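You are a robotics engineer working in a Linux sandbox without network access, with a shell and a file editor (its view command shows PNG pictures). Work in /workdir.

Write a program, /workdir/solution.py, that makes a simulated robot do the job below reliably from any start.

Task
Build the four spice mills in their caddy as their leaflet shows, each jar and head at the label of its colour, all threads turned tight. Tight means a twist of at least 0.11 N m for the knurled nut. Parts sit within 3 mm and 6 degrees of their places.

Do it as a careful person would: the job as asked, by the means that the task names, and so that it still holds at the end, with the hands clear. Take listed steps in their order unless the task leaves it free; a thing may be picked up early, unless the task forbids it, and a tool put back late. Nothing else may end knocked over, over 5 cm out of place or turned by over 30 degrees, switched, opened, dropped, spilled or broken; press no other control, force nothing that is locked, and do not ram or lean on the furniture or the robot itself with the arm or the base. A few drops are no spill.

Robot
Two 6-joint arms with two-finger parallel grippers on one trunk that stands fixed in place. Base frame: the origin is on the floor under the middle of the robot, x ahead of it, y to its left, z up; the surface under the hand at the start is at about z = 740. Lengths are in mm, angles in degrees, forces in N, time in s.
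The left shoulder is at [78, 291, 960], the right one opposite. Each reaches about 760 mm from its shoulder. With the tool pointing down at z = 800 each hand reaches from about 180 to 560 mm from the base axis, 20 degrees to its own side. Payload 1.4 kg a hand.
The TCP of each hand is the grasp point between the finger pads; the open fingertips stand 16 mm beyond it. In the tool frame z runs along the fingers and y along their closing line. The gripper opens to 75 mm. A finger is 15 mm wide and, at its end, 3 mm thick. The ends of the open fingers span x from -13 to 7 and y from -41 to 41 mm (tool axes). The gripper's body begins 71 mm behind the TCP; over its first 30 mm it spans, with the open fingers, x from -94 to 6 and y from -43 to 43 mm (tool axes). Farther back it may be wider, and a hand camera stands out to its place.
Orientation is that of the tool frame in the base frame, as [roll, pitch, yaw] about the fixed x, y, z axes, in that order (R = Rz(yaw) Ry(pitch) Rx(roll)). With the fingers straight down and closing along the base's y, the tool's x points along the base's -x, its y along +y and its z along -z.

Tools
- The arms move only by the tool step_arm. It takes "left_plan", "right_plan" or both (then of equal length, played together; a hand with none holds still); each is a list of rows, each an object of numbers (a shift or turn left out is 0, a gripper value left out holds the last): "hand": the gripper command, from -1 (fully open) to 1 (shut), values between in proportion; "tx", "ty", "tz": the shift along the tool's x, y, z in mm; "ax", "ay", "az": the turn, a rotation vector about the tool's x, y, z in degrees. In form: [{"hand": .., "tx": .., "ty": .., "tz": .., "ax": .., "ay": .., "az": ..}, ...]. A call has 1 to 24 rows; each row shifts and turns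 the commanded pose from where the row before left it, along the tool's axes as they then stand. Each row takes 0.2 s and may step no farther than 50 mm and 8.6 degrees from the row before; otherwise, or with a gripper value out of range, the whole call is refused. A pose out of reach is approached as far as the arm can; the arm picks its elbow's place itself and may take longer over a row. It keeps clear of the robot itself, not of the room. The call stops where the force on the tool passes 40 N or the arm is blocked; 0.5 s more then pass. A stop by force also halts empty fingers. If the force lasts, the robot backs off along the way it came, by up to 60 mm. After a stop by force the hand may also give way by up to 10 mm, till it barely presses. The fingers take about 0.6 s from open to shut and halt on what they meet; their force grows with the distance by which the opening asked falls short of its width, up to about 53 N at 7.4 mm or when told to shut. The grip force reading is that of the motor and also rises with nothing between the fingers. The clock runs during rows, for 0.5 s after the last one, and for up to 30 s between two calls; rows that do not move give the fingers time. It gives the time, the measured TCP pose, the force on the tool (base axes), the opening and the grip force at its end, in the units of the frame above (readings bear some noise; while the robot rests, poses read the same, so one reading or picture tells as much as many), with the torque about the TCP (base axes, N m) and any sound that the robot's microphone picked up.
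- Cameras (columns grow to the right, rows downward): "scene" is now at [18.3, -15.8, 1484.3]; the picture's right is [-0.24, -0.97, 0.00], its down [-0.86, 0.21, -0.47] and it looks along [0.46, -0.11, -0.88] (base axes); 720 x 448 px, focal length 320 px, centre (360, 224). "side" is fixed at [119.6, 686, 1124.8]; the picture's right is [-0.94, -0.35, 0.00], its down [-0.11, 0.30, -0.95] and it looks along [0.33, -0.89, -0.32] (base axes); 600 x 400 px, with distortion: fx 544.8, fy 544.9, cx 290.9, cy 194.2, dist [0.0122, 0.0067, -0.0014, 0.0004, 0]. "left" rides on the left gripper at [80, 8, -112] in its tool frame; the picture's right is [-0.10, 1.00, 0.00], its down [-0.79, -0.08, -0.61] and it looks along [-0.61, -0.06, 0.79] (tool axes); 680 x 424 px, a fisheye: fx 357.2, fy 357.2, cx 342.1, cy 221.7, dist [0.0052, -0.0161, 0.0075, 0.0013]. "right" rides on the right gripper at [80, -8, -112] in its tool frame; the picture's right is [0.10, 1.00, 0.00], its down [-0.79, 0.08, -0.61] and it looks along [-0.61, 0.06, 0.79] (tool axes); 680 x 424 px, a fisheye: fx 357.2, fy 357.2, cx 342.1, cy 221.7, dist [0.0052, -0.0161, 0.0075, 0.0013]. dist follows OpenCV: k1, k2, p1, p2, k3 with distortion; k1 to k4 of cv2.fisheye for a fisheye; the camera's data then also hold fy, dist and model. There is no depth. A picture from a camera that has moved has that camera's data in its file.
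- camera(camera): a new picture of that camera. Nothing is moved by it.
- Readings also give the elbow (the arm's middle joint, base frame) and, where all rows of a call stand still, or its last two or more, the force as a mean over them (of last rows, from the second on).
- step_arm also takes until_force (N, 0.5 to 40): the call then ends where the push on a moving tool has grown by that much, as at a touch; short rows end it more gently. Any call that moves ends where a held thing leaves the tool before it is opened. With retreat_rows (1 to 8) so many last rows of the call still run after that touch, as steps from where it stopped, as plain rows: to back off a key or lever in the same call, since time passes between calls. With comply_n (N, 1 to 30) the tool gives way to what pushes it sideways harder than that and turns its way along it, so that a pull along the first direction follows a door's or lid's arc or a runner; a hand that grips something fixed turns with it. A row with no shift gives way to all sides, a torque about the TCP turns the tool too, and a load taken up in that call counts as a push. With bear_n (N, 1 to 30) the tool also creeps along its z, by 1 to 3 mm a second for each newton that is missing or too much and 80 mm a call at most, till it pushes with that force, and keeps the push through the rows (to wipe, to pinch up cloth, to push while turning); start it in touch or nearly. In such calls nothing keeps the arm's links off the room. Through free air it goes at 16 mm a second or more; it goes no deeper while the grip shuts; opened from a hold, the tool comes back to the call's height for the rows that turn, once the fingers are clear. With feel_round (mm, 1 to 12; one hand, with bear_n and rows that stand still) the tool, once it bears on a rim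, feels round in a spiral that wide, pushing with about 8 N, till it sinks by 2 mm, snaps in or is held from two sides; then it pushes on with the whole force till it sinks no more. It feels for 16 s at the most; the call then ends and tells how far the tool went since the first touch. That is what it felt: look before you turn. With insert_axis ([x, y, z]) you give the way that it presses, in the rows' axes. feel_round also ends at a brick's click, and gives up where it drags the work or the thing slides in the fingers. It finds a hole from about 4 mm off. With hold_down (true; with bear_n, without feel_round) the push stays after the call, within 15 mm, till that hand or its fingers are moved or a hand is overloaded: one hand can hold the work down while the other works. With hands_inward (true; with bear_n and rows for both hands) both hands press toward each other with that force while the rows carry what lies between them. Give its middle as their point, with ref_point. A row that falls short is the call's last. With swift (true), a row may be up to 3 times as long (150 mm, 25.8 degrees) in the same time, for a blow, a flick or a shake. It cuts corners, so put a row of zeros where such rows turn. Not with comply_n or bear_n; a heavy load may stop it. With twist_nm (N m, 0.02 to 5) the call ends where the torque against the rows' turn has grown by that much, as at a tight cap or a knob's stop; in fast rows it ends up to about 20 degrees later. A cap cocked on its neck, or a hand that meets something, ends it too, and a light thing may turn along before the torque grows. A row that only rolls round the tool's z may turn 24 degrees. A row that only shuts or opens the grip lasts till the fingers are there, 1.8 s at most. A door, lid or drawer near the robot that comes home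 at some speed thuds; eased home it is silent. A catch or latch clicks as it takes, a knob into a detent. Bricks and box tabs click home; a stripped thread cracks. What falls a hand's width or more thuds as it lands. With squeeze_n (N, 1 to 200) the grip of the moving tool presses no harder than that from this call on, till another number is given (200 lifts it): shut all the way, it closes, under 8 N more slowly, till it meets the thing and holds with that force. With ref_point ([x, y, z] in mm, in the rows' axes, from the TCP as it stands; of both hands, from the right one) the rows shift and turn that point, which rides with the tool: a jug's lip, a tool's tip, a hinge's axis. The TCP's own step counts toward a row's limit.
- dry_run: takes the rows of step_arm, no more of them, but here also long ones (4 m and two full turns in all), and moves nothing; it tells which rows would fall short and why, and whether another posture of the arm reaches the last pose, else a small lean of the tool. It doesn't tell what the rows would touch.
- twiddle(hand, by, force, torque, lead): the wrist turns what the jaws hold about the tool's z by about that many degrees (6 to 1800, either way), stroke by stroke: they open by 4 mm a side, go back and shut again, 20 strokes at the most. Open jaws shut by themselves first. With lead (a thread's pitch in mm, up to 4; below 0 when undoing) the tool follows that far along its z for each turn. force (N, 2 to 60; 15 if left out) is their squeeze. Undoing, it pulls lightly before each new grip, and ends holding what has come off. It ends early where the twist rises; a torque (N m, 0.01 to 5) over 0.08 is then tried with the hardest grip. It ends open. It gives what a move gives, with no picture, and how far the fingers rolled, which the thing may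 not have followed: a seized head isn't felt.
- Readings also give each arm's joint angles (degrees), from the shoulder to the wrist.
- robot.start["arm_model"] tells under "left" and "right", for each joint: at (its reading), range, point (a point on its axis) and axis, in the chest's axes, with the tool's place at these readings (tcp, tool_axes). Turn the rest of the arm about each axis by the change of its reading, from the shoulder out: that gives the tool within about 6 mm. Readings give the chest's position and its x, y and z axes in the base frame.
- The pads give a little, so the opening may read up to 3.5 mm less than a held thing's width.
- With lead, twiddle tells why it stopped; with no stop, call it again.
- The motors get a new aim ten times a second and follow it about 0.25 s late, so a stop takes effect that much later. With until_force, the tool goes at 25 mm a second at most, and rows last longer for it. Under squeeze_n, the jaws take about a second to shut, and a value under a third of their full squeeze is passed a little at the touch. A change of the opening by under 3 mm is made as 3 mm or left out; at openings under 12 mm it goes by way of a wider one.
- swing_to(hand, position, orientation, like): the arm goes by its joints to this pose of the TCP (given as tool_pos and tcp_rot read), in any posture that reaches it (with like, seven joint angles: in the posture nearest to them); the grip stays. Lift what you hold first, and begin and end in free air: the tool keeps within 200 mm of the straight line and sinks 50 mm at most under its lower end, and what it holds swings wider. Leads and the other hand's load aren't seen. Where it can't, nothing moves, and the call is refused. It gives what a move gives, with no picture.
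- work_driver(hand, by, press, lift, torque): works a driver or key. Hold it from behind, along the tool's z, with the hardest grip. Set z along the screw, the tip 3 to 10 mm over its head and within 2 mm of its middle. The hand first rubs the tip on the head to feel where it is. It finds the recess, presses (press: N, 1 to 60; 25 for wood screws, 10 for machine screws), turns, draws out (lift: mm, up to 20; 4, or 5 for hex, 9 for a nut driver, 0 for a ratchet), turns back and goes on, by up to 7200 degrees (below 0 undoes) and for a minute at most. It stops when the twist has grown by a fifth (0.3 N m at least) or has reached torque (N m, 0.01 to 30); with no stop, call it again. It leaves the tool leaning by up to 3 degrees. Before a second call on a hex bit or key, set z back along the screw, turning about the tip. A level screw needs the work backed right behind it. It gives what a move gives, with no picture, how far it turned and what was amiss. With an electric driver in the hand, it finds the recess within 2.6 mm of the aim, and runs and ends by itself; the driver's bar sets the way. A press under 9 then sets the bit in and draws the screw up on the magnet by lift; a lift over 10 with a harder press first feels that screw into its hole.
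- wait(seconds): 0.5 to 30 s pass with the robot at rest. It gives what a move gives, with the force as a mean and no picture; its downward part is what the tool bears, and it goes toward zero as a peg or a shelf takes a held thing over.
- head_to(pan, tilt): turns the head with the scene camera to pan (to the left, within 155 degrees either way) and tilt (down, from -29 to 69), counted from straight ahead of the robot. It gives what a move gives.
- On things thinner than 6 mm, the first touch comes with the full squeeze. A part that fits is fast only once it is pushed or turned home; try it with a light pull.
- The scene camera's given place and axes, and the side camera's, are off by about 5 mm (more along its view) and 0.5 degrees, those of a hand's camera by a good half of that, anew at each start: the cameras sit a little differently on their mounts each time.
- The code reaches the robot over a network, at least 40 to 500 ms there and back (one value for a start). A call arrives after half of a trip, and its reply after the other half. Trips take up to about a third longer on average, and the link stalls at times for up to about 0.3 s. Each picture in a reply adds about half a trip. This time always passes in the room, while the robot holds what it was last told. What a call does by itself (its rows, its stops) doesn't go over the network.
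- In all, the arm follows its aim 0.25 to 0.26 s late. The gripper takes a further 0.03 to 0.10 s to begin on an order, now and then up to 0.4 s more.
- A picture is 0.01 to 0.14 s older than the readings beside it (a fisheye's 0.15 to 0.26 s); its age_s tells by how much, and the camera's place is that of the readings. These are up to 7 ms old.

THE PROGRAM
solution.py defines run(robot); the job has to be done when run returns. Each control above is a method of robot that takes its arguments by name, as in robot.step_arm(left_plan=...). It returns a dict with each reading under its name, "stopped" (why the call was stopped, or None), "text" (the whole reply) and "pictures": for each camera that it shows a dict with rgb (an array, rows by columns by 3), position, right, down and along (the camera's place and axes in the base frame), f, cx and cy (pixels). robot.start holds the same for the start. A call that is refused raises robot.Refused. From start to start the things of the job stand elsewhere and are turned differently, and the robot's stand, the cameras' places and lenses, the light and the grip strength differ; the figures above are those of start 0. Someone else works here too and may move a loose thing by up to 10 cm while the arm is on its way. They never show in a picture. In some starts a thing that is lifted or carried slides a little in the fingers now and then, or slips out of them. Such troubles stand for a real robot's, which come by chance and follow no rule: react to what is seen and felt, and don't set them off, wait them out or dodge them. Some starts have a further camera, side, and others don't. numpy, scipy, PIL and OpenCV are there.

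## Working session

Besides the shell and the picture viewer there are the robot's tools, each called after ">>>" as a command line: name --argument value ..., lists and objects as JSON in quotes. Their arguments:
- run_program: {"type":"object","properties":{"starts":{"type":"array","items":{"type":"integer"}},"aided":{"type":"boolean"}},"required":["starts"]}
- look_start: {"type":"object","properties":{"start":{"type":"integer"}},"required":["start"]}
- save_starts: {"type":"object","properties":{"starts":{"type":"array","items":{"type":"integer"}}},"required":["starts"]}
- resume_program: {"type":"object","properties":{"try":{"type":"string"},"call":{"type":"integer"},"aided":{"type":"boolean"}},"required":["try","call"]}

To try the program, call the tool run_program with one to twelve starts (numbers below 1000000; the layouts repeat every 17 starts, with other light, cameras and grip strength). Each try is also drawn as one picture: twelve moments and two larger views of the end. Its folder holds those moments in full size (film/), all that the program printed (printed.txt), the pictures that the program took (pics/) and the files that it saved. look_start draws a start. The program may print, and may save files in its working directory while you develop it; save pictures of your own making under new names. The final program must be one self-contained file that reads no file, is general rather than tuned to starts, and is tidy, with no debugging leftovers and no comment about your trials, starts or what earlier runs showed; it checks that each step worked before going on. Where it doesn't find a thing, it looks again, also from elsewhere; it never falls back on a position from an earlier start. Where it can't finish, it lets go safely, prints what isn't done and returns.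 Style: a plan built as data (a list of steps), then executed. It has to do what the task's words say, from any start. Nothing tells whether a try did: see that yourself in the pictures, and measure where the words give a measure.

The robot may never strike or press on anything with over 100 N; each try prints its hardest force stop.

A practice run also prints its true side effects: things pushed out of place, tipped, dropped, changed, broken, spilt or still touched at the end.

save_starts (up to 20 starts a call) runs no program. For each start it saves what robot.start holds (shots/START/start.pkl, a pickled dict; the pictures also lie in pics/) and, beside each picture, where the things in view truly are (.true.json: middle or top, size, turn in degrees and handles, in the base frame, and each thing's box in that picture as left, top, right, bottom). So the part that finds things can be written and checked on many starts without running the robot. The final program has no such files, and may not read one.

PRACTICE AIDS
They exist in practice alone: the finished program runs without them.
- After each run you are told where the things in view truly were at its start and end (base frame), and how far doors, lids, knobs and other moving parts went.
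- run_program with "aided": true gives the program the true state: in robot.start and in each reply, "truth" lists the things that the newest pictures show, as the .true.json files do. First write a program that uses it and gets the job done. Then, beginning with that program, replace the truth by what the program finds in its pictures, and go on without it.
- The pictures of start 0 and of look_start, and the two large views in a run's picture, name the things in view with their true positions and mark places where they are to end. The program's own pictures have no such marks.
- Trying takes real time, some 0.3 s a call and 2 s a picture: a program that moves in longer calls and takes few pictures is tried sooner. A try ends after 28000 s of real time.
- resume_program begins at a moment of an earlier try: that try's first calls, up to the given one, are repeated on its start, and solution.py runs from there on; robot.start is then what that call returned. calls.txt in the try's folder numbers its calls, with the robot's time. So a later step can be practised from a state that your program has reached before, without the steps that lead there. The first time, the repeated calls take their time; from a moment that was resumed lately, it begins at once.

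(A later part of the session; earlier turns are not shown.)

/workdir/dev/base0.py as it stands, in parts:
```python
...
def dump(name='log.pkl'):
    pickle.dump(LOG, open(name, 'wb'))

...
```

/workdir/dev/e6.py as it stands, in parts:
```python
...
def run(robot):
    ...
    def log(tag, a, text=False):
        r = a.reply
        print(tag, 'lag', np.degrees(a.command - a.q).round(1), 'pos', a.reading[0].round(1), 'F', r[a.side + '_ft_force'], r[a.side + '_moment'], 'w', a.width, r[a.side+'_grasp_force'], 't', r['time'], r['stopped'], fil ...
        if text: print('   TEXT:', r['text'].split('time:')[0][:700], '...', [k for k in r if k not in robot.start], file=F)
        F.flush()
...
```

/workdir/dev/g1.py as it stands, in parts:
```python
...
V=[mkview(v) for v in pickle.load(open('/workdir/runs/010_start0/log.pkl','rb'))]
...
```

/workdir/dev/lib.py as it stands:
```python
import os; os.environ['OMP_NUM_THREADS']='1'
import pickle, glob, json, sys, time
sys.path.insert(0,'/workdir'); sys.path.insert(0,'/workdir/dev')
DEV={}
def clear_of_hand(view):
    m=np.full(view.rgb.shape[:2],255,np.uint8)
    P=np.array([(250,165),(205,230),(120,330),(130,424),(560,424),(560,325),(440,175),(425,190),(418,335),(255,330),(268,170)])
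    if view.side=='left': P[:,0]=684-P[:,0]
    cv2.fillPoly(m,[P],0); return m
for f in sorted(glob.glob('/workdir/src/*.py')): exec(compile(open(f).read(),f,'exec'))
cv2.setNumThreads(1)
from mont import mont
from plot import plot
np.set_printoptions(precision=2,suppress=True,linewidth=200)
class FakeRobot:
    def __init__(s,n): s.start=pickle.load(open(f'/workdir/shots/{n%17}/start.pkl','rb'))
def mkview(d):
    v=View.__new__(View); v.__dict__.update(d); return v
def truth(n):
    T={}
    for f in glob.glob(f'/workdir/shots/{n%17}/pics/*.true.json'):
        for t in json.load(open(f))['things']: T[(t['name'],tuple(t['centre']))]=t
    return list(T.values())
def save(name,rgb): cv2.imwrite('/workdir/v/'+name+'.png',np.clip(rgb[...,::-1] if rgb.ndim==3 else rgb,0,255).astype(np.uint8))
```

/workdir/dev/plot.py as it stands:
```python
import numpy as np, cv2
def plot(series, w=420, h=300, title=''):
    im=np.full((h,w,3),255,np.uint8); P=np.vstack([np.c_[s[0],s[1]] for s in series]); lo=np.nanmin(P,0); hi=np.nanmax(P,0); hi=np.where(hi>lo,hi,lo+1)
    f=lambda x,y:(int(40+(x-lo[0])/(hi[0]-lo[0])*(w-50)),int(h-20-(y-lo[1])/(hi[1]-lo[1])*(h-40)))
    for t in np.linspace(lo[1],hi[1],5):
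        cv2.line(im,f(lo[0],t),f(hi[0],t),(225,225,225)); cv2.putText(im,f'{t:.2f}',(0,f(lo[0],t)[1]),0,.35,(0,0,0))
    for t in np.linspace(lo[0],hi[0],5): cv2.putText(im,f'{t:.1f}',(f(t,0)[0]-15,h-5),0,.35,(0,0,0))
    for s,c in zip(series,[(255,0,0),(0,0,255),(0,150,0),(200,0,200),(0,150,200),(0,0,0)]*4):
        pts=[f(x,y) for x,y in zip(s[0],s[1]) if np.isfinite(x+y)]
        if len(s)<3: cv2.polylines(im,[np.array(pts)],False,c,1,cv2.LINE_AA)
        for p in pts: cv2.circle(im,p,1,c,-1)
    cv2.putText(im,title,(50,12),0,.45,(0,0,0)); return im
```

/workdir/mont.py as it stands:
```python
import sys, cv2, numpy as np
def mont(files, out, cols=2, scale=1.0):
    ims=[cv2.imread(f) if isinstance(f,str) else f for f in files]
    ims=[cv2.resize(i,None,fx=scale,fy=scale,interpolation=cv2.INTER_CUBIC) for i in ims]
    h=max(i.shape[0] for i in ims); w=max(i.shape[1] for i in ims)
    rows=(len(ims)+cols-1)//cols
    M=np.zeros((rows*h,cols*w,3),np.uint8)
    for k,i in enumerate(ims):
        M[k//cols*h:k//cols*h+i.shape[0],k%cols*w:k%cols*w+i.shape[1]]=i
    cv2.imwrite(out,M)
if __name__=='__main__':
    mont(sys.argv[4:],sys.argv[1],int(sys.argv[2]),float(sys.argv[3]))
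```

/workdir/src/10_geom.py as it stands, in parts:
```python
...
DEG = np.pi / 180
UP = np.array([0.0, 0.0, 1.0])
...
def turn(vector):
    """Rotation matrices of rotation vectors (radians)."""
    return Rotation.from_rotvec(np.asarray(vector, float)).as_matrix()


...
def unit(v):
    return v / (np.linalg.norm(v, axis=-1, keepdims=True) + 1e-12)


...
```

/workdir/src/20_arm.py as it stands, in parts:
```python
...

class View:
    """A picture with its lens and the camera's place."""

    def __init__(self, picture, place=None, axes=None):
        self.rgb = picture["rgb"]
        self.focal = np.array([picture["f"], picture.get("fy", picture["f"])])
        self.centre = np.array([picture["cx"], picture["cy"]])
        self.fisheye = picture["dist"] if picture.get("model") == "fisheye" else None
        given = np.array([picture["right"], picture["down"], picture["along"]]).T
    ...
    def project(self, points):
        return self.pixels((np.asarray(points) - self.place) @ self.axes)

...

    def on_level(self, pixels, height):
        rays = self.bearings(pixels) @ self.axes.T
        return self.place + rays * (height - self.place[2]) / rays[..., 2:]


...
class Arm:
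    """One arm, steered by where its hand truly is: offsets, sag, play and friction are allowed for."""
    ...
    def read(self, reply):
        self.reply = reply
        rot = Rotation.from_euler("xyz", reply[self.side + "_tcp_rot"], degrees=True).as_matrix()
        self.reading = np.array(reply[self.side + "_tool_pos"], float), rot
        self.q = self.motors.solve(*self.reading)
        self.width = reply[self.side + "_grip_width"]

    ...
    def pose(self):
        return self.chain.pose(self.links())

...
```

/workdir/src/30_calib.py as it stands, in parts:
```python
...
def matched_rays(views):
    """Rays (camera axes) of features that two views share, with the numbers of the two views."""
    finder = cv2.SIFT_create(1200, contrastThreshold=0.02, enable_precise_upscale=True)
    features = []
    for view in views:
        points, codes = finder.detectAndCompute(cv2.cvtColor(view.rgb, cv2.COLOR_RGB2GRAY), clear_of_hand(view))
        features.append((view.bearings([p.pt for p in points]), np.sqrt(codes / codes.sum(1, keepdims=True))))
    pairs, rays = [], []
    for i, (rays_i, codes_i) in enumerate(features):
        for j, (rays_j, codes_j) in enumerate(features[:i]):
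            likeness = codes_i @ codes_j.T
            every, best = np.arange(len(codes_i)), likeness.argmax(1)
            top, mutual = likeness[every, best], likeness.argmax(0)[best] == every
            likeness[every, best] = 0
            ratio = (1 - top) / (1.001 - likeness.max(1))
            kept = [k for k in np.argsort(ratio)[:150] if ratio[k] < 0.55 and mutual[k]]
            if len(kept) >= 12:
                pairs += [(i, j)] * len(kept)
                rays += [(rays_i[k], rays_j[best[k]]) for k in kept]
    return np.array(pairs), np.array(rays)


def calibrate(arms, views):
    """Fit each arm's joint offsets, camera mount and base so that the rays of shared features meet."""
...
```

View /workdir/v/a.png

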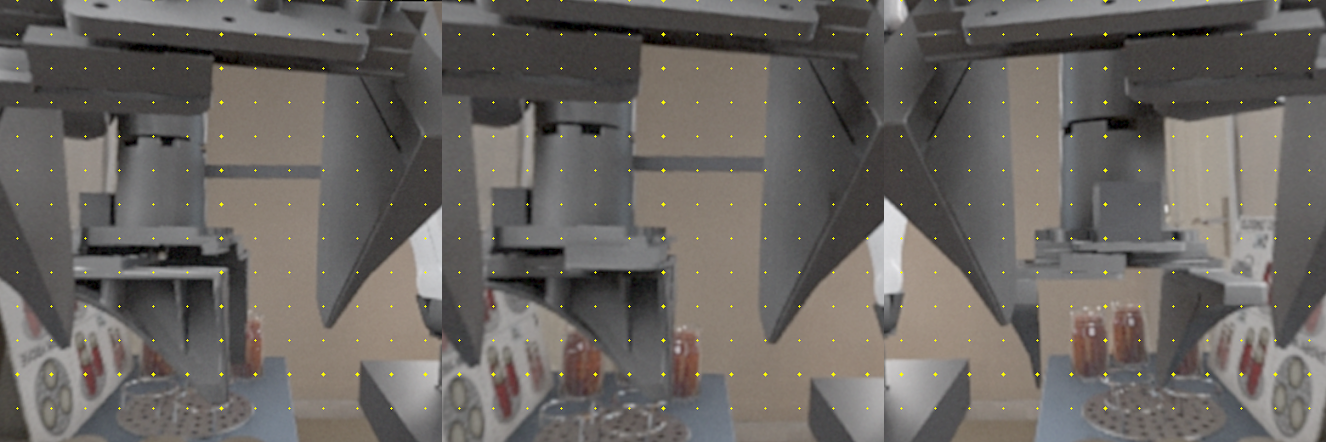

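View /workdir/v/b.png

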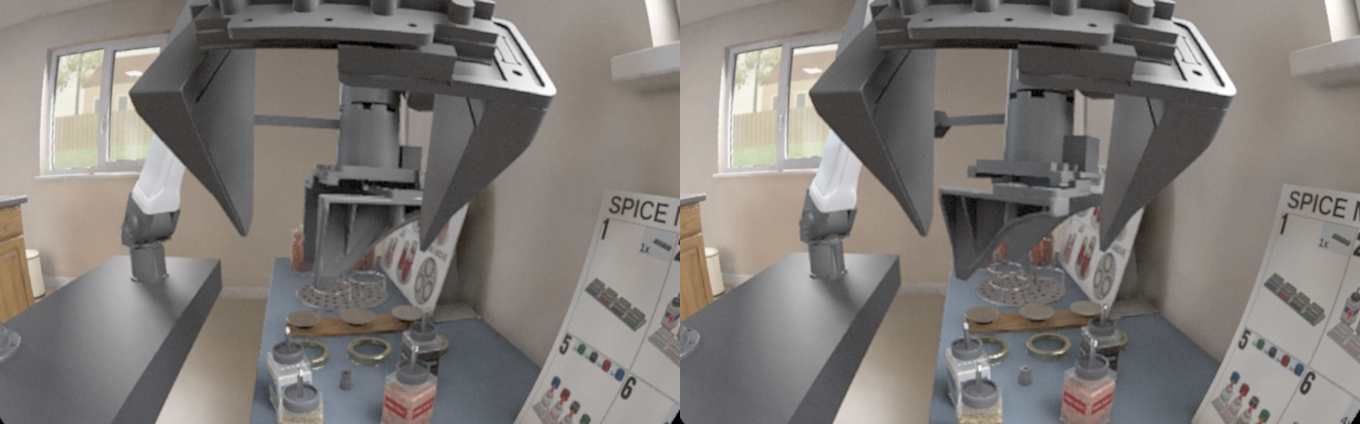

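```bash
cd /workdir/dev
cat > g2.py <<'EOF'
from g1 import *
a=arms['right']; print(a.mount[0])
def face(v,axis,off):
    a_=np.arange(-100,100,.25); z=np.arange(-90,30,.25); A,Z=np.meshgrid(a_,z)
    P=np.stack([np.full_like(A,off),A,Z],-1)
    uv=v.project(v.tcp+P@v.tool.T).astype(np.float32)
    im=cv2.remap(v.rgb,uv[...,0],uv[...,1],cv2.INTER_CUBIC); im=(255*(im/255.)**.6).astype(np.uint8)
    for k in range(-100,100,10):
        for m in range(-90,30,10): cv2.circle(im,((k+100)*4,(m+90)*4),2 if (k==0 or m==0) else 1,(255,255,0),-1)
    for s in (-1,1): cv2.line(im,(int((s*v.width/2+100)*4),420),(int((s*v.width/2+100)*4),470),(255,0,0),1)
    return im[...,::-1]
mont([face(V[10],'x',4),face(V[13],'x',4)],'/workdir/v/a.png',2,.85)
EOF
python g2.py
```

```text
[  83.34   -9.28 -116.97]
```

View /workdir/v/a.png

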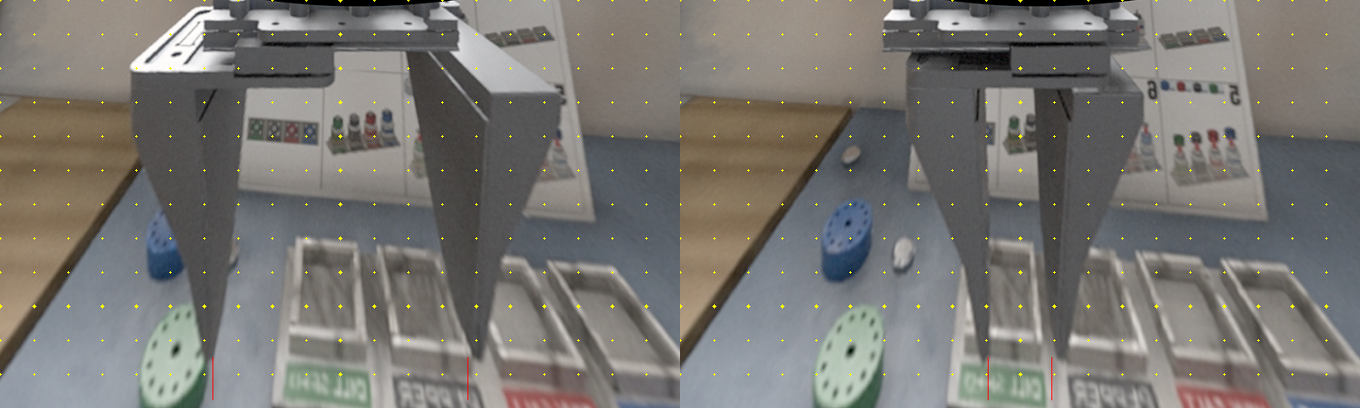

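```bash
cd /workdir
cat > src/40_shapes.py <<'EOF'


# ---------------------------------------------------------------- outlines

def circle(radius, height, count=48):
    angle = (np.arange(count) + 0.5) * 2 * np.pi / count
    outward = np.stack([np.cos(angle), np.sin(angle), 0 * angle], -1)
    return radius * outward + height * UP, outward


def rim(radius, height, facing=0, count=48):
    """A level circle: all of it, or the part of an outer (1) or inner (-1) wall's foot that faces the eye."""
    points, outward = circle(radius, height, count)

    def edge(eye):
        seen = facing * (unit(eye - points) * outward).sum(1) > (0.12 if facing else -1)
        return points[seen], np.cross(UP, outward)[seen]
    return edge


def flanks(foot, top, count=8):
    """The two side contours of a cone from foot to top, each given as radius and height."""
    share = (np.arange(count)[:, None] + 0.5) / count
    radius, height = ((1 - share) * foot + share * top).T
    slope = (top[0] - foot[0]) / (top[1] - foot[1])

    def edge(eye):
        cosine = (foot[0] + slope * (eye[2] - foot[1])) / (np.hypot(eye[0], eye[1]) + 1e-9)
        if abs(cosine) > 0.9:
            return np.zeros((2, 0, 3))
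        angle = np.arctan2(eye[1], eye[0]) + np.repeat([1, -1], count) * np.arccos(cosine)
        outward = np.stack([np.cos(angle), np.sin(angle), 0 * angle], -1)
        return np.tile(radius, 2)[:, None] * outward + np.tile(height, 2)[:, None] * UP, unit(slope * outward + UP)
    return edge


def line(start, end, normal=UP, count=8):
    """A straight edge of a face; it shows where the face does."""
    start, end = np.array(start, float), np.array(end, float)
    points = start + (np.arange(count)[:, None] + 0.5) / count * (end - start)

    def edge(eye):
        seen = unit(eye - points) @ normal > 0.15
        return points[seen], np.tile(unit(end - start), (seen.sum(), 1))
    return edge


def outline(edges, eye):
    points, tangents = zip(*(edge(eye) for edge in edges))
    return np.concatenate(points), np.concatenate(tangents)


def edge_field(rgb, blur=0.8, reach=2.5, floor=0.035):
    """Strength and doubled direction of the edges at each pixel, freed of their contrast."""
    image = cv2.GaussianBlur(np.sqrt(rgb.astype(np.float32) + 4), (0, 0), blur)
    across, down = (cv2.Scharr(image, -1, *order, scale=1 / 32) for order in ((1, 0), (0, 1)))
    level = cv2.GaussianBlur((across ** 2 + down ** 2).sum(2), (0, 0), reach) + 3 * floor ** 2
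    return np.dstack([(across ** 2 - down ** 2).sum(2), 2 * (across * down).sum(2)]) / level[..., None]


def sample(image, pixels):
    pixels = pixels.astype(np.float32)
    return cv2.remap(image, pixels[..., 0], pixels[..., 1], cv2.INTER_LINEAR)


class Match:
    """How well a thing's outline lies on the edges of some views, for poses near a given one."""

    def __init__(self, edges, views, place, axes=np.eye(3), hidden=None):
        self.terms, self.count = [], 0
        for view in views:
            points, tangents = outline(edges, (view.place - place) @ axes)
            world = place + points @ axes.T
            pixels = view.project(world)
            along = view.project(world + 0.1 * tangents @ axes.T) - pixels
            seen = view.shows(pixels) & (np.linalg.norm(along, axis=1) > 0.01)
            if hidden is not None:
                seen &= ~hidden(view, world)
            if seen.sum() > 0.25 * len(points):
                x, y = unit(along[seen]).T
                self.terms.append((view, points[seen], np.stack([y * y - x * x, -2 * x * y], -1)))
                self.count += seen.sum()

    def each(self, places, axes):
        """Support of each point in each view, for a list of poses."""
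        for view, points, direction in self.terms:
            world = places[:, None] + points @ np.swapaxes(axes, -1, -2)
            yield np.maximum((sample(view.edges(), view.project(world)) * direction).sum(-1), -0.3)

    def __call__(self, places, axes):
        return sum((support.sum(1) for support in self.each(places, axes)), np.zeros(len(places))) / max(self.count, 1)
EOF
python - <<'EOF'
import re
s=open('/workdir/src/20_arm.py').read()
s=s.replace('''    def on_level(self, pixels, height):''','''    def edges(self):
        if not hasattr(self, "field"):
            self.field = edge_field(self.rgb)
        return self.field

    def clear(self):
        """Mask of the picture's part that the hand does not cover."""
        if not hasattr(self, "mask"):
            self.mask = np.zeros(self.rgb.shape[:2], np.uint8)
            self.mask[3:-3, 3:-3] = 255
            for piece in hand_pieces(self.width):
                corners = piece[:, None] + np.linspace(0, 1, 6)[:, None, None, None] * (piece - piece[:, None])
                pixels = self.project(self.tcp + corners.reshape(-1, 3) @ self.tool.T)
                cv2.fillPoly(self.mask, [cv2.convexHull(pixels.round().astype(np.int32))], 0)
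            self.mask = cv2.erode(self.mask, np.ones((7, 7), np.uint8))
        return self.mask

    def shows(self, pixels):
        return sample(self.clear(), pixels.reshape(-1, 1, 2) if pixels.ndim < 3 else pixels).reshape(pixels.shape[:-1]) > 127

    def on_level(self, pixels, height):''')
s=s.replace('''class View:''','''def hand_pieces(width):
    """Corners (tool frame) of the convex pieces of the gripper that its camera sees."""
    finger = np.array([(4.5, 0, 16.5), (4.5, 3, 16.5), (-9, 0, 16.5), (-9, 3, 16.5), (-36, 0, -23), (4.5, 11, -12)])
    root = np.array([(4.5, 0, -12), (4.5, 11, -12), (-36, 0, -23), (4.5, 25, -50), (4.5, 28, -66), (4.5, 0, -66), (-75, 0, -56)])
    body = np.array([(x, y, z) for x in (-90, 5) for y in (-62, 62) for z in (-63, -110)], float)
    return [(piece + [0, width / 2, 0]) * [1, side, 1] for piece in (finger, root) for side in (1, -1)] + [body]


class View:''')
open('/workdir/src/20_arm.py','w').write(s)
s=open('/workdir/src/30_calib.py').read().replace('clear_of_hand(view)','view.clear()')
open('/workdir/src/30_calib.py','w').write(s)
s=open('/workdir/dev/lib.py').read()
s=re.sub(r"def clear_of_hand.*?return m\n","",s,flags=re.S)
s+='''
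def load(run,n=23):
    "calibrated views + arms of a survey log (cached)"
    st=int(run.split('start')[1]); f=f'/workdir/runs/{run}/cal2.pkl'
    arms={s:Arm(FakeRobot(st),s) for s in ('left','right')}
    V=[mkview(v) for v in pickle.load(open(f'/workdir/runs/{run}/log.pkl','rb'))[0]]
    if not os.path.exists(f):
        calibrate(arms,V[:n])
        for v in V[n:]:
            a=arms[v.side]; v.tcp,v.tool=a.chain.pose(v.joints+a.offsets); v.place=v.tcp+v.tool@a.mount[0]; v.axes=v.tool@a.mount[1]
        pickle.dump(([(v.tcp,v.tool,v.place,v.axes) for v in V],{s:(a.offsets,a.mount,a.chain.tilt,a.chain.shift) for s,a in arms.items()}),open(f,'wb'))
    P,C=pickle.load(open(f,'rb'))
    for v,p in zip(V,P): v.tcp,v.tool,v.place,v.axes=p
    for s,a in arms.items(): a.offsets,a.mount,a.chain.tilt,a.chain.shift=C[s]
    return V,arms
def bright(rgb,g=.7): return (255*(rgb/255.)**g).astype(np.uint8)
def overlay(v,edges,place,axes=np.eye(3),r=50,size=330,centre=None,dots=True):
    pts,_=outline(edges,(v.place-place)@axes); uv=v.project(place+pts@axes.T)
    c=(uv.min(0)+uv.max(0))/2 if centre is None else v.project(centre)
    if r is None: r=(uv.max(0)-uv.min(0)).max()*.6+4
    s=size/(2*r); M=np.array([[-s,0,size/2+s*c[0]],[0,-s,size/2+s*c[1]]])
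    im=cv2.warpAffine(bright(v.rgb),M,(size,size),flags=cv2.INTER_CUBIC)[...,::-1].copy()
    if dots:
        for p in uv@M[:,:2].T+M[:,2]: cv2.circle(im,(int(p[0]*16),int(p[1]*16)),14,(0,255,255),-1,cv2.LINE_AA,4)
    return im
'''
open('/workdir/dev/lib.py','w').write(s)
EOF
cd dev && cat > d1.py <<'EOF'
from lib import *
from scipy.optimize import minimize
V,arms=load('009_start0'); W=V[:32]+V[39:47]
T=truth(0)
def mk(kind,d):
    if kind=='ring': return [rim(d[0],d[2]),rim(d[1],d[2]),rim(d[0],0,1),flanks((d[0],0),(d[0],d[2]),5)]
    if kind=='cone': return [rim(d[1],d[3],count=24),rim(d[2],d[3],count=16),rim(d[0],0,1),flanks((d[0],0),(d[1],d[3]))]
    if kind=='head': return [rim(d[0],d[2],count=64),rim(d[1],d[3],count=16),rim(d[0],0,1,64),flanks((d[0],0),(d[0],d[2]))]
    if kind=='jar': return [rim(d[0],d[2]),rim(d[1],d[2]),rim(d[0],d[3],1),flanks((d[0],d[3]),(d[0],d[2]),4),flanks((d[4],d[2]+5),(d[4],116))]
D={'ring':[15,10.5,17],'cone':[9.7,6.2,3.2,25.5],'head':[23,3.5,29.5,30],'jar':[19,16,85,73,3]}
def grid(*ax): return np.stack(np.meshgrid(*ax,indexing='ij'),-1).reshape(-1,len(ax))
def fit(E,p,span=(8,8,12)):
    for sp,st in ((span,1.),((1,1,1),.25)):
        m=Match(E,W,p); G=p+grid(*[np.arange(-s,s+.01,st) for s in sp]); sc=m(G,np.eye(3)); p=G[sc.argmax()]
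    return p,sc.max()
if __name__=='__main__':
  P={}
  for t in T:
    kind=t['name'].split()[-1]; p=np.array(t['centre'][:2]+[744.])
    q,s=fit(mk(kind,D[kind]),p); print(t['name'],p[:2],q-p+[0,0,4],round(s,2)); P.setdefault(kind,[]).append(q)
  pickle.dump(P,open('/workdir/v/P.pkl','wb'))
  v=V[5]; im=bright(v.rgb); im[v.clear()==0]//=2; v=V[15]; im2=bright(v.rgb); im2[v.clear()==0]//=2; save('a',np.hstack([im,im2]))
EOF
time python d1.py
```

```text
sea salt mill jar [302. 121.] [-9.   -0.25  5.  ] 0.87
grinding ring [317. -74.] [-9.  -1.  -1.5] 0.74
grinding cone [381. 158.] [-9.   0.5 -5. ] 0.67
blue mill head [ 507. -449.] [-9. -2. -5.] 0.99
pink salt mill jar [440.  61.] [-9.   -0.75  2.  ] 0.87
grinding ring [ 293. -205.] [-9.   0.  -1.5] 0.88
grinding cone [387. -94.] [-9.   -0.75 -2.5 ] 0.86
red mill head [ 327. -434.] [-9.   -1.   -2.25] 1.17
pepper mill jar [486. 155.] [-9.    0.    2.25] 0.96
grinding ring [ 366. -200.] [-9.   0.  -2.5] 0.99
grinding cone [ 383. -154.] [-9.   -1.   -2.75] 0.68
black mill head [ 300. -509.] [-9.  -2.  -2.5] 1.05
dill seed mill jar [315.  30.] [-9.  -1.5  4.5] 0.8
grinding ring [ 351. -328.] [-9.  -0.5 -2.5] 0.91
grinding cone [ 345. -263.] [-9.   -0.5  -2.75] 0.62
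green mill head [ 433. -404.] [-9.   -1.75 -3.25] 1.04
real	0m30.115s
user	0m27.571s
sys	0m1.947s
```

View /workdir/v/a.png

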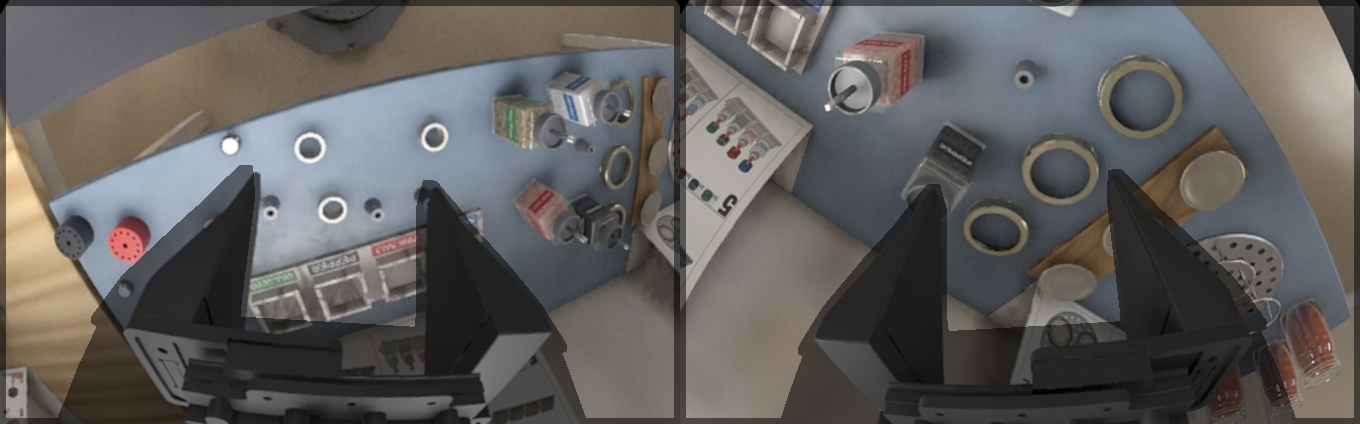

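```bash
cd /workdir/dev && cat > d2.py <<'EOF'
from d1 import *
import d1
P={}
for t in T:
    kind=t['name'].split()[-1]; p=np.array(t['centre'][:2]+[742.])-[10,1,0]
    q,s=fit(mk(kind,D[kind]),p,(4,3,8)); P.setdefault(kind,[]).append(q); print(kind,q-p,round(s,2),end='; ')
print()
# register close-ups by shifting their cameras
def cost(kind,d,Ps):
    E=mk(kind,d); s=n=0
    for p in Ps:
        m=Match(E,[v for v in W if np.linalg.norm(v.place-p)<330],p); s+=m(p[None],np.eye(3))[0]*m.count; n+=m.count
    return s/n
for kind in D:
    d=np.array(D[kind],float); Ps=P[kind]
    for it in range(3):
        for k in range(len(d)):
            R=np.arange(-2,2.1,.5) if it==0 else np.arange(-.6,.61,.2)
            if kind=='jar' and k in (2,3) and it==0: R=np.arange(-6,6.1,1.)
            sc=[cost(kind,d+np.eye(len(d))[k]*r,Ps) for r in R]; d[k]+=R[np.argmax(sc)]
        Ps=[fit(mk(kind,d),p,(1,1,1))[0] for p in Ps]
    P[kind]=Ps; D[kind]=d; print(kind,d,cost(kind,d,Ps),np.array(Ps)[:,2])
pickle.dump((P,D),open('/workdir/v/P.pkl','wb'))
ims=[]
for kind,k,ref in [('head',24,(327,-434)),('head',26,(327,-434)),('ring',28,(351,-328)),('cone',29,(345,-263)),('cone',30,(345,-263)),('jar',41,(302,121)),('jar',42,(315,30)),('jar',44,(440,61))]:
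    p=min(P[kind],key=lambda p:np.hypot(*(p[:2]-ref))); ims.append(overlay(V[k],mk(kind,D[kind]),p,r=None))
mont(ims,'/workdir/v/a.png',4)
EOF
time python d2.py
```

```text
jar [0.   0.75 3.75] 1.01; ring [-1.75  0.5  -2.25] 1.35; cone [-1.75  1.   -3.75] 1.07; head [-1.   -0.25 -5.75] 1.13; jar [-0.5  0.   1.5] 1.13; ring [-1.5   0.75 -2.5 ] 1.33; cone [-0.75  0.25 -4.  ] 1.24; head [-0.5   0.25 -3.5 ] 1.36; jar [-0.25  0.75  1.  ] 1.09; ring [-1.25  0.75 -3.5 ] 1.44; cone [-1.5  0.  -4. ] 1.16; head [-0.5  -0.25 -3.75] 1.17; jar [-0.25  0.    3.25] 1.02; ring [-1.5   0.25 -3.5 ] 1.25; cone [-1.75  0.25 -3.75] 1.16; head [-1.25 -0.25 -4.5 ] 1.31; 
ring [15.5 11.2 17. ] 1.5118747502124399 [739.75 739.5  738.5  738.5 ]
cone [ 9.9  3.2  3.2 26. ] 1.46168032854873 [738.25 738.   737.75 738.25]
head [22.3  3.  30.6 30.6] 1.2683006297669062 [735.5  738.   738.   736.75]
jar [18.8 16.3 85.4 72.6  3. ] 1.1957371129314625 [745.5  743.25 742.75 745.  ]
real	0m18.659s
user	0m18.234s
sys	0m0.209s
```

View /workdir/v/a.png

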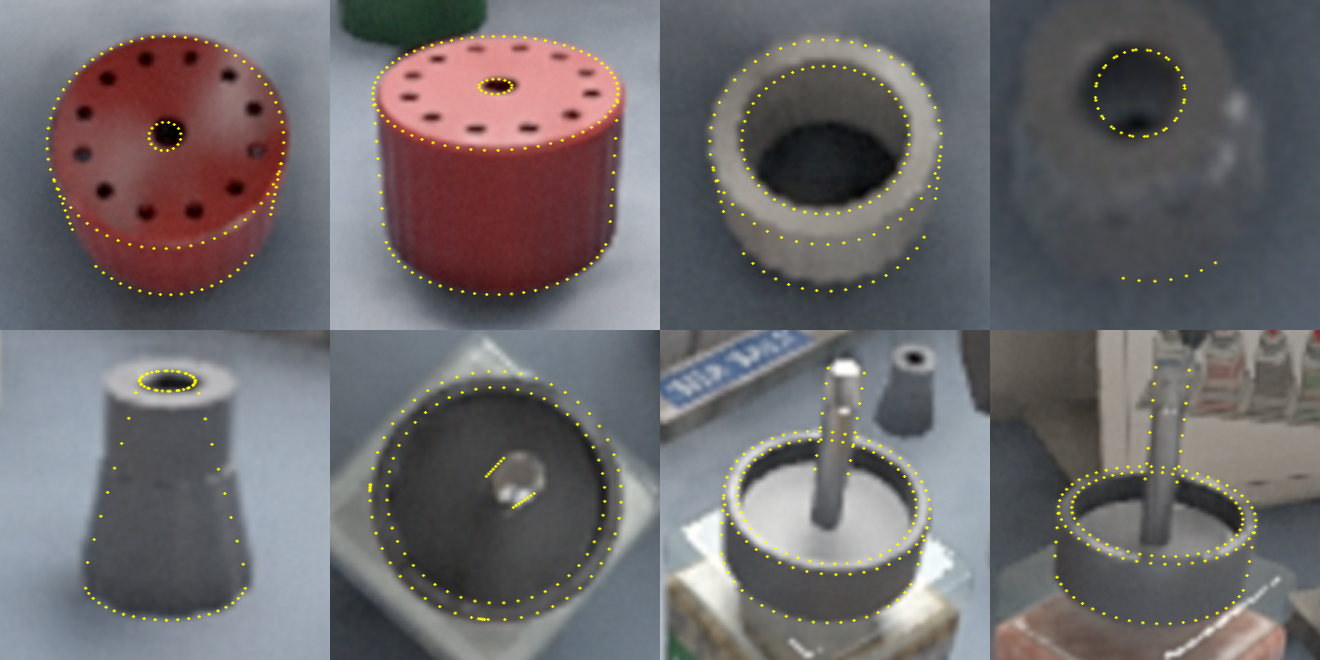

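```bash
cd /workdir/dev && cat > d3.py <<'EOF'
from lib import *
V,arms=load('009_start0')
def ortho(v,P):
    uv=v.project(P); im=sample(v.rgb,uv).astype(np.float32); im[~v.shows(uv)]=np.nan; return im
import warnings; warnings.simplefilter('ignore')
X,Y=np.meshgrid(np.arange(540,390,-.25),np.arange(0,-340,-.25),indexing='ij')
W=[v for v in V[:23] if np.linalg.norm(v.place-[460,-170,740])<400]
ims=[]
for z in (746,764):
    M=np.nan_to_num(np.nanmedian([ortho(v,np.dstack([X,Y,0*X+z])) for v in W],0)); M=bright(M)
    for x in range(400,541,20):
        for y in range(0,-340,-20): cv2.circle(M,(int(-y*4),int((540-x)*4)),1+(x%100==0 and y%100==0)*2,(255,255,0),-1)
    ims.append(M[60:540])
save('a',np.vstack(ims))
for z in np.arange(742,770,1.):
    Z=[]
    for v in W:
        im=ortho(v,np.dstack([X,Y,0*X+z])[::3,::3]); g=np.sqrt(im.mean(2)); Z.append(g-cv2.GaussianBlur(g,(0,0),2))
    print(z,round(float(np.nanmean(np.nanmean(Z,0)**2))*1000,1),end=' | ')
EOF
python d3.py
```

```text
742.0 24.6 | 743.0 27.5 | 744.0 31.0 | 745.0 35.5 | 746.0 41.1 | 747.0 47.9 | 748.0 55.3 | 749.0 61.5 | 750.0 63.3 | 751.0 59.9 | 752.0 53.4 | 753.0 46.6 | 754.0 40.9 | 755.0 36.6 | 756.0 33.2 | 757.0 30.4 | 758.0 28.3 | 759.0 27.2 | 760.0 27.1 | 761.0 28.3 | 762.0 31.1 | 763.0 35.2 | 764.0 40.6 | 765.0 47.4 | 766.0 54.0 | 767.0 56.9 | 768.0 53.5 | 769.0 46.3 | 
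```

View /workdir/v/a.png

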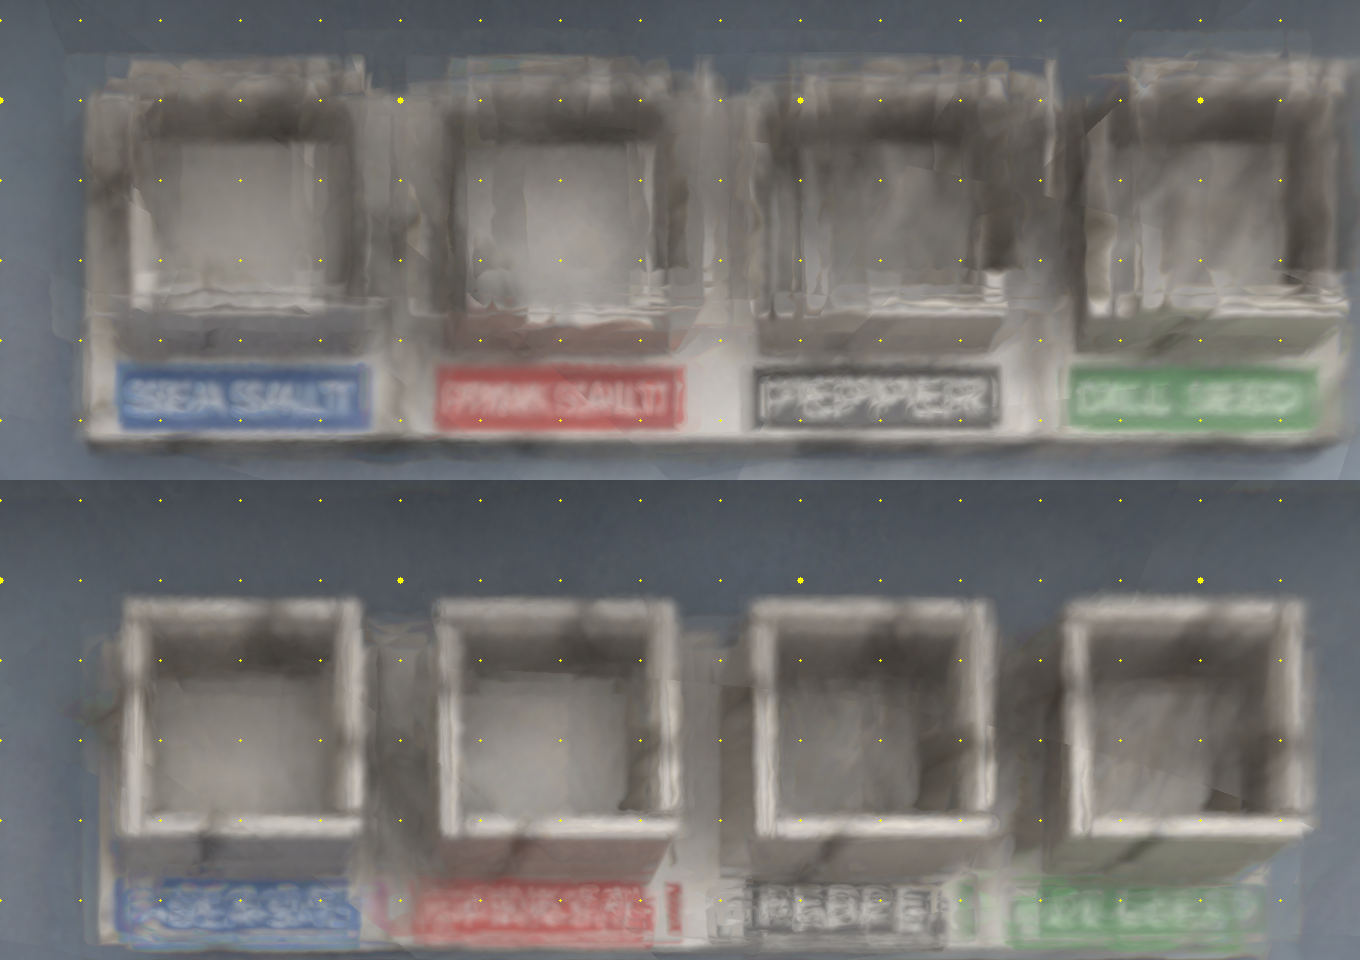

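```bash
cd /workdir/dev && cat > d4.py <<'EOF'
from lib import *
V,arms=load('009_start0'); W=V[:32]+V[39:47]
def grid(*ax): return np.stack(np.meshgrid(*ax,indexing='ij'),-1).reshape(-1,len(ax))
def square(x,y,hx,hy,z,n=5):
    c=[(x+a*hx,y+b*hy,z) for a,b in ((1,1),(-1,1),(-1,-1),(1,-1))]
    return [line(c[i-1],c[i],count=n) for i in range(4)]
def jar(d):
    E=[]
    for k in range(4):
        R=turn(UP*k*np.pi/2); n=R@[1,0,0]; h=d[0]; w=d[1]
        E+=[line(R@[h,-w,z],R@[h,w,z],n,6) for z in (d[2],d[3])]
    return E
def body(d):
    E=[]
    for k in range(4):
        R=turn(UP*k*np.pi/2); n=R@[1,0,0]; h=d[0]
        E+=[line(R@[h,s*d[1],5],R@[h,s*d[1],65],n,8) for s in (1,-1)]+[line(R@[h,-18,d[2]],R@[h,18,d[2]],n,6),line(R@[h,-18,d[3]],R@[h,18,d[3]],n,6)]
    return E
def mk(kind,d):
    if kind=='caddy': return sum([square(0,d[0]*k,d[1],d[1],d[3])+square(0,d[0]*k,d[2],d[2],d[3])+square(d[4],d[0]*k,d[5],d[6],d[7],4) for k in (1.5,.5,-.5,-1.5)],[])
    if kind=='nut': return [rim(d[1],d[3],count=32),rim(d[0],d[2],1,32),rim(d[0],0,1,32),flanks((d[0],0),(d[0],d[2]),3)]
    if kind=='cone': return [rim(d[1],d[3],count=24),rim(d[2],d[3],count=16),rim(d[0],0,1),flanks((d[0],0),(d[4],d[5]),5),flanks((d[1],d[5]),(d[1],d[3]),4)]
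    if kind=='label': return jar(d)
    if kind=='body': return body(d)
def Rz(a): return turn(np.multiply.outer(a,UP))
def fit(E,p,span,yaw=0):
    for sp,st in ((span,1.),((1,1,1,1),.25)):
        m=Match(E,[v for v in W if np.linalg.norm(v.place-p[:3])<420],p[:3],Rz(p[3]*DEG)); G=p+grid(*[np.arange(-s,s+.01,st) for s in sp[:3]],np.arange(-sp[3],sp[3]+.01,st)*yaw if yaw else [0]); sc=m(G[:,:3],Rz(G[:,3]*DEG)); p=G[sc.argmax()]
    return p,sc.max()
def cost(kind,d,Ps):
    E=mk(kind,d); s=n=0
    for p in Ps:
        m=Match(E,[v for v in W if np.linalg.norm(v.place-p[:3])<350],p[:3],Rz(p[3]*DEG)); s+=m(p[None,:3],Rz(p[None,3]*DEG))[0]*m.count; n+=m.count
    return s/n
def dims(kind,d,Ps,yaw=0,move=True,w=2):
    d=np.array(d,float)
    for it in range(3):
        for k in range(len(d)):
            R=np.arange(-w,w+.1,.5) if it==0 else np.arange(-.6,.61,.2)
            d[k]+=R[np.argmax([cost(kind,d+np.eye(len(d))[k]*r,Ps) for r in R])]
        if move: Ps=[fit(mk(kind,d),p,(0,0,0,0),yaw)[0] for p in Ps]
    print(kind,d,round(cost(kind,d,Ps),2),np.array(Ps)); return d,Ps
P,D=pickle.load(open('/workdir/v/P.pkl','rb'))
ims=[]
d=[78,24,29,28.5,-43,7.5,30,11.5]; p,s=fit(mk('caddy',d),np.array([466,-179,738.5,0]),(3,3,1,1),.5); d,Ps=dims('caddy',d,[p],.5)
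ims.append(overlay(V[6],mk('caddy',d),Ps[0][:3],Rz(Ps[0][3]*DEG),r=75,centre=Ps[0][:3]+[-10,-39,20]))
ims.append(overlay(V[8],mk('caddy',d),Ps[0][:3],Rz(Ps[0][3]*DEG),r=75,centre=Ps[0][:3]+[-10,117,20]))
d=[10,7.5,9.5,12]; p,s=fit(mk('nut',d),np.array([260,-275,738.5,0]),(12,12,0,0)); d,Ps=dims('nut',d,[p],move=True)
ims+=[overlay(V[k],mk('nut',d),Ps[0][:3],r=None) for k in (31,30)]
d,Ps=dims('cone',[9.9,6.8,3.2,26,7.5,16],[np.r_[p,0] for p in P['cone']],w=1)
ims.append(overlay(V[30],mk('cone',d),Ps[3][:3],r=None))
J=[np.r_[p[:2],739,y] for p,y in zip(P['jar'],(19,29,94,-5))]
d,_=dims('label',[22.5,17,22,42],J,move=False,w=5)
d2,_=dims('body',[22.5,22,0,72],J,move=False,w=5)
for k,j in ((44,1),(42,3),(43,0)): ims.append(overlay(V[k],mk('label',d)+mk('body',d2),J[j][:3],Rz(J[j][3]*DEG),r=None))
mont(ims,'/workdir/v/a.png',4)
EOF
time python d4.py
```

```text
caddy [ 78.   24.5  29.5  28.7 -42.8   7.5  30.8  11.5] 1.47 [[ 463.75 -177.5   738.5     0.  ]]
nut [11.   8.   9.5 12.7] 0.94 [[ 256.25 -281.5   739.75    0.  ]]
cone [ 9.7  7.6  3.2 26.   8.4 13.8] 1.28 [[ 369.25  158.    738.5     0.  ]
 [ 376.    -94.75  738.      0.  ]
 [ 371.75 -155.    737.75    0.  ]
 [ 333.75 -263.5   738.      0.  ]]Traceback (most recent call last):
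  File "/workdir/dev/d4.py", line 53, in <module>
    d,_=dims('label',[22.5,17,22,42],J,move=False,w=5)
        ~~~~^^^^^^^^^^^^^^^^^^^^^^^^^^^^^^^^^^^^^^^^^^
  File "/workdir/dev/d4.py", line 40, in dims
    d[k]+=R[np.argmax([cost(kind,d+np.eye(len(d))[k]*r,Ps) for r in R])]
                       ~~~~^^^^^^^^^^^^^^^^^^^^^^^^^^^^^^^
  File "/workdir/dev/d4.py", line 33, in cost
    m=Match(E,[v for v in W if np.linalg.norm(v.place-p[:3])<350],p[:3],Rz(p[3]*DEG)); s+=m(p[None,:3],Rz(p[None,3]*DEG))[0]*m.count; n+=m.count
  File "/workdir/src/40_shapes.py", line 76, in __init__
    seen = view.shows(pixels) & (np.linalg.norm(along, axis=1) > 0.01)
           ~~~~~~~~~~^^^^^^^^
  File "/workdir/src/20_arm.py", line 67, in shows
    return sample(self.clear(), pixels.reshape(-1, 1, 2) if pixels.ndim < 3 else pixels).reshape(pixels.shape[:-1]) > 127
           ~~~~~~^^^^^^^^^^^^^^^^^^^^^^^^^^^^^^^^^^^^^^^^^^^^^^^^^^^^^^^^^^^^^^^^^^^^^^^
  File "/workdir/src/40_shapes.py", line 63, in sample
    return cv2.remap(image, pixels[..., 0], pixels[..., 1], cv2.INTER_LINEAR)
           ~~~~~~~~~^^^^^^^^^^^^^^^^^^^^^^^^^^^^^^^^^^^^^^^^^^^^^^^^^^^^^^^^^
cv2.error: OpenCV(4.12.0) /io/opencv/modules/imgproc/src/imgwarp.cpp:1703: error: (-215:Assertion failed) !_map1.empty() in function 'remap'


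real	0m13.436s
user	0m12.505s
sys	0m0.893s
```

View /workdir/v/a.png

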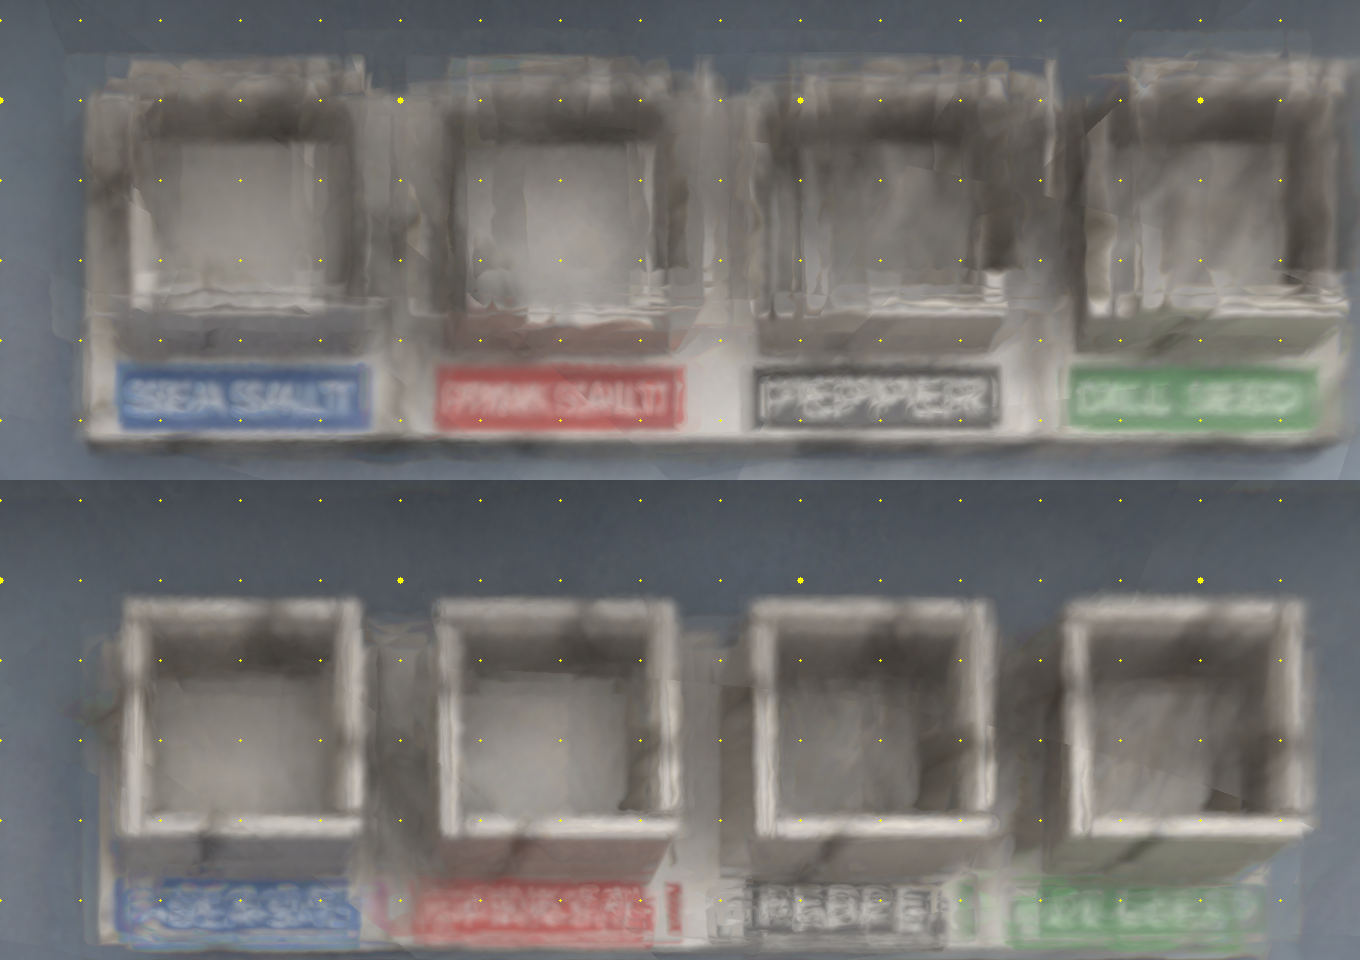

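```bash
cd /workdir/dev && python - <<'EOF'
s=open('/workdir/src/40_shapes.py').read()
s=s.replace('''            world = place + points @ axes.T
            pixels''','''            if not len(points):
                continue
            world = place + points @ axes.T
            pixels''')
open('/workdir/src/40_shapes.py','w').write(s)
EOF
rm ../v/a.png; python d4.py | tail -9
```

```text
 [ 333.75 -263.5   738.      0.  ]]
label [18.5 11.3 23.2 41.3] 0.93 [[292.   121.   739.    19.  ]
 [429.5   60.   739.    29.  ]
 [475.75 154.75 739.    94.  ]
 [304.75  29.25 739.    -5.  ]]
body [19.9 22.3  1.1 65.8] 0.84 [[292.   121.   739.    19.  ]
 [429.5   60.   739.    29.  ]
 [475.75 154.75 739.    94.  ]
 [304.75  29.25 739.    -5.  ]]
```

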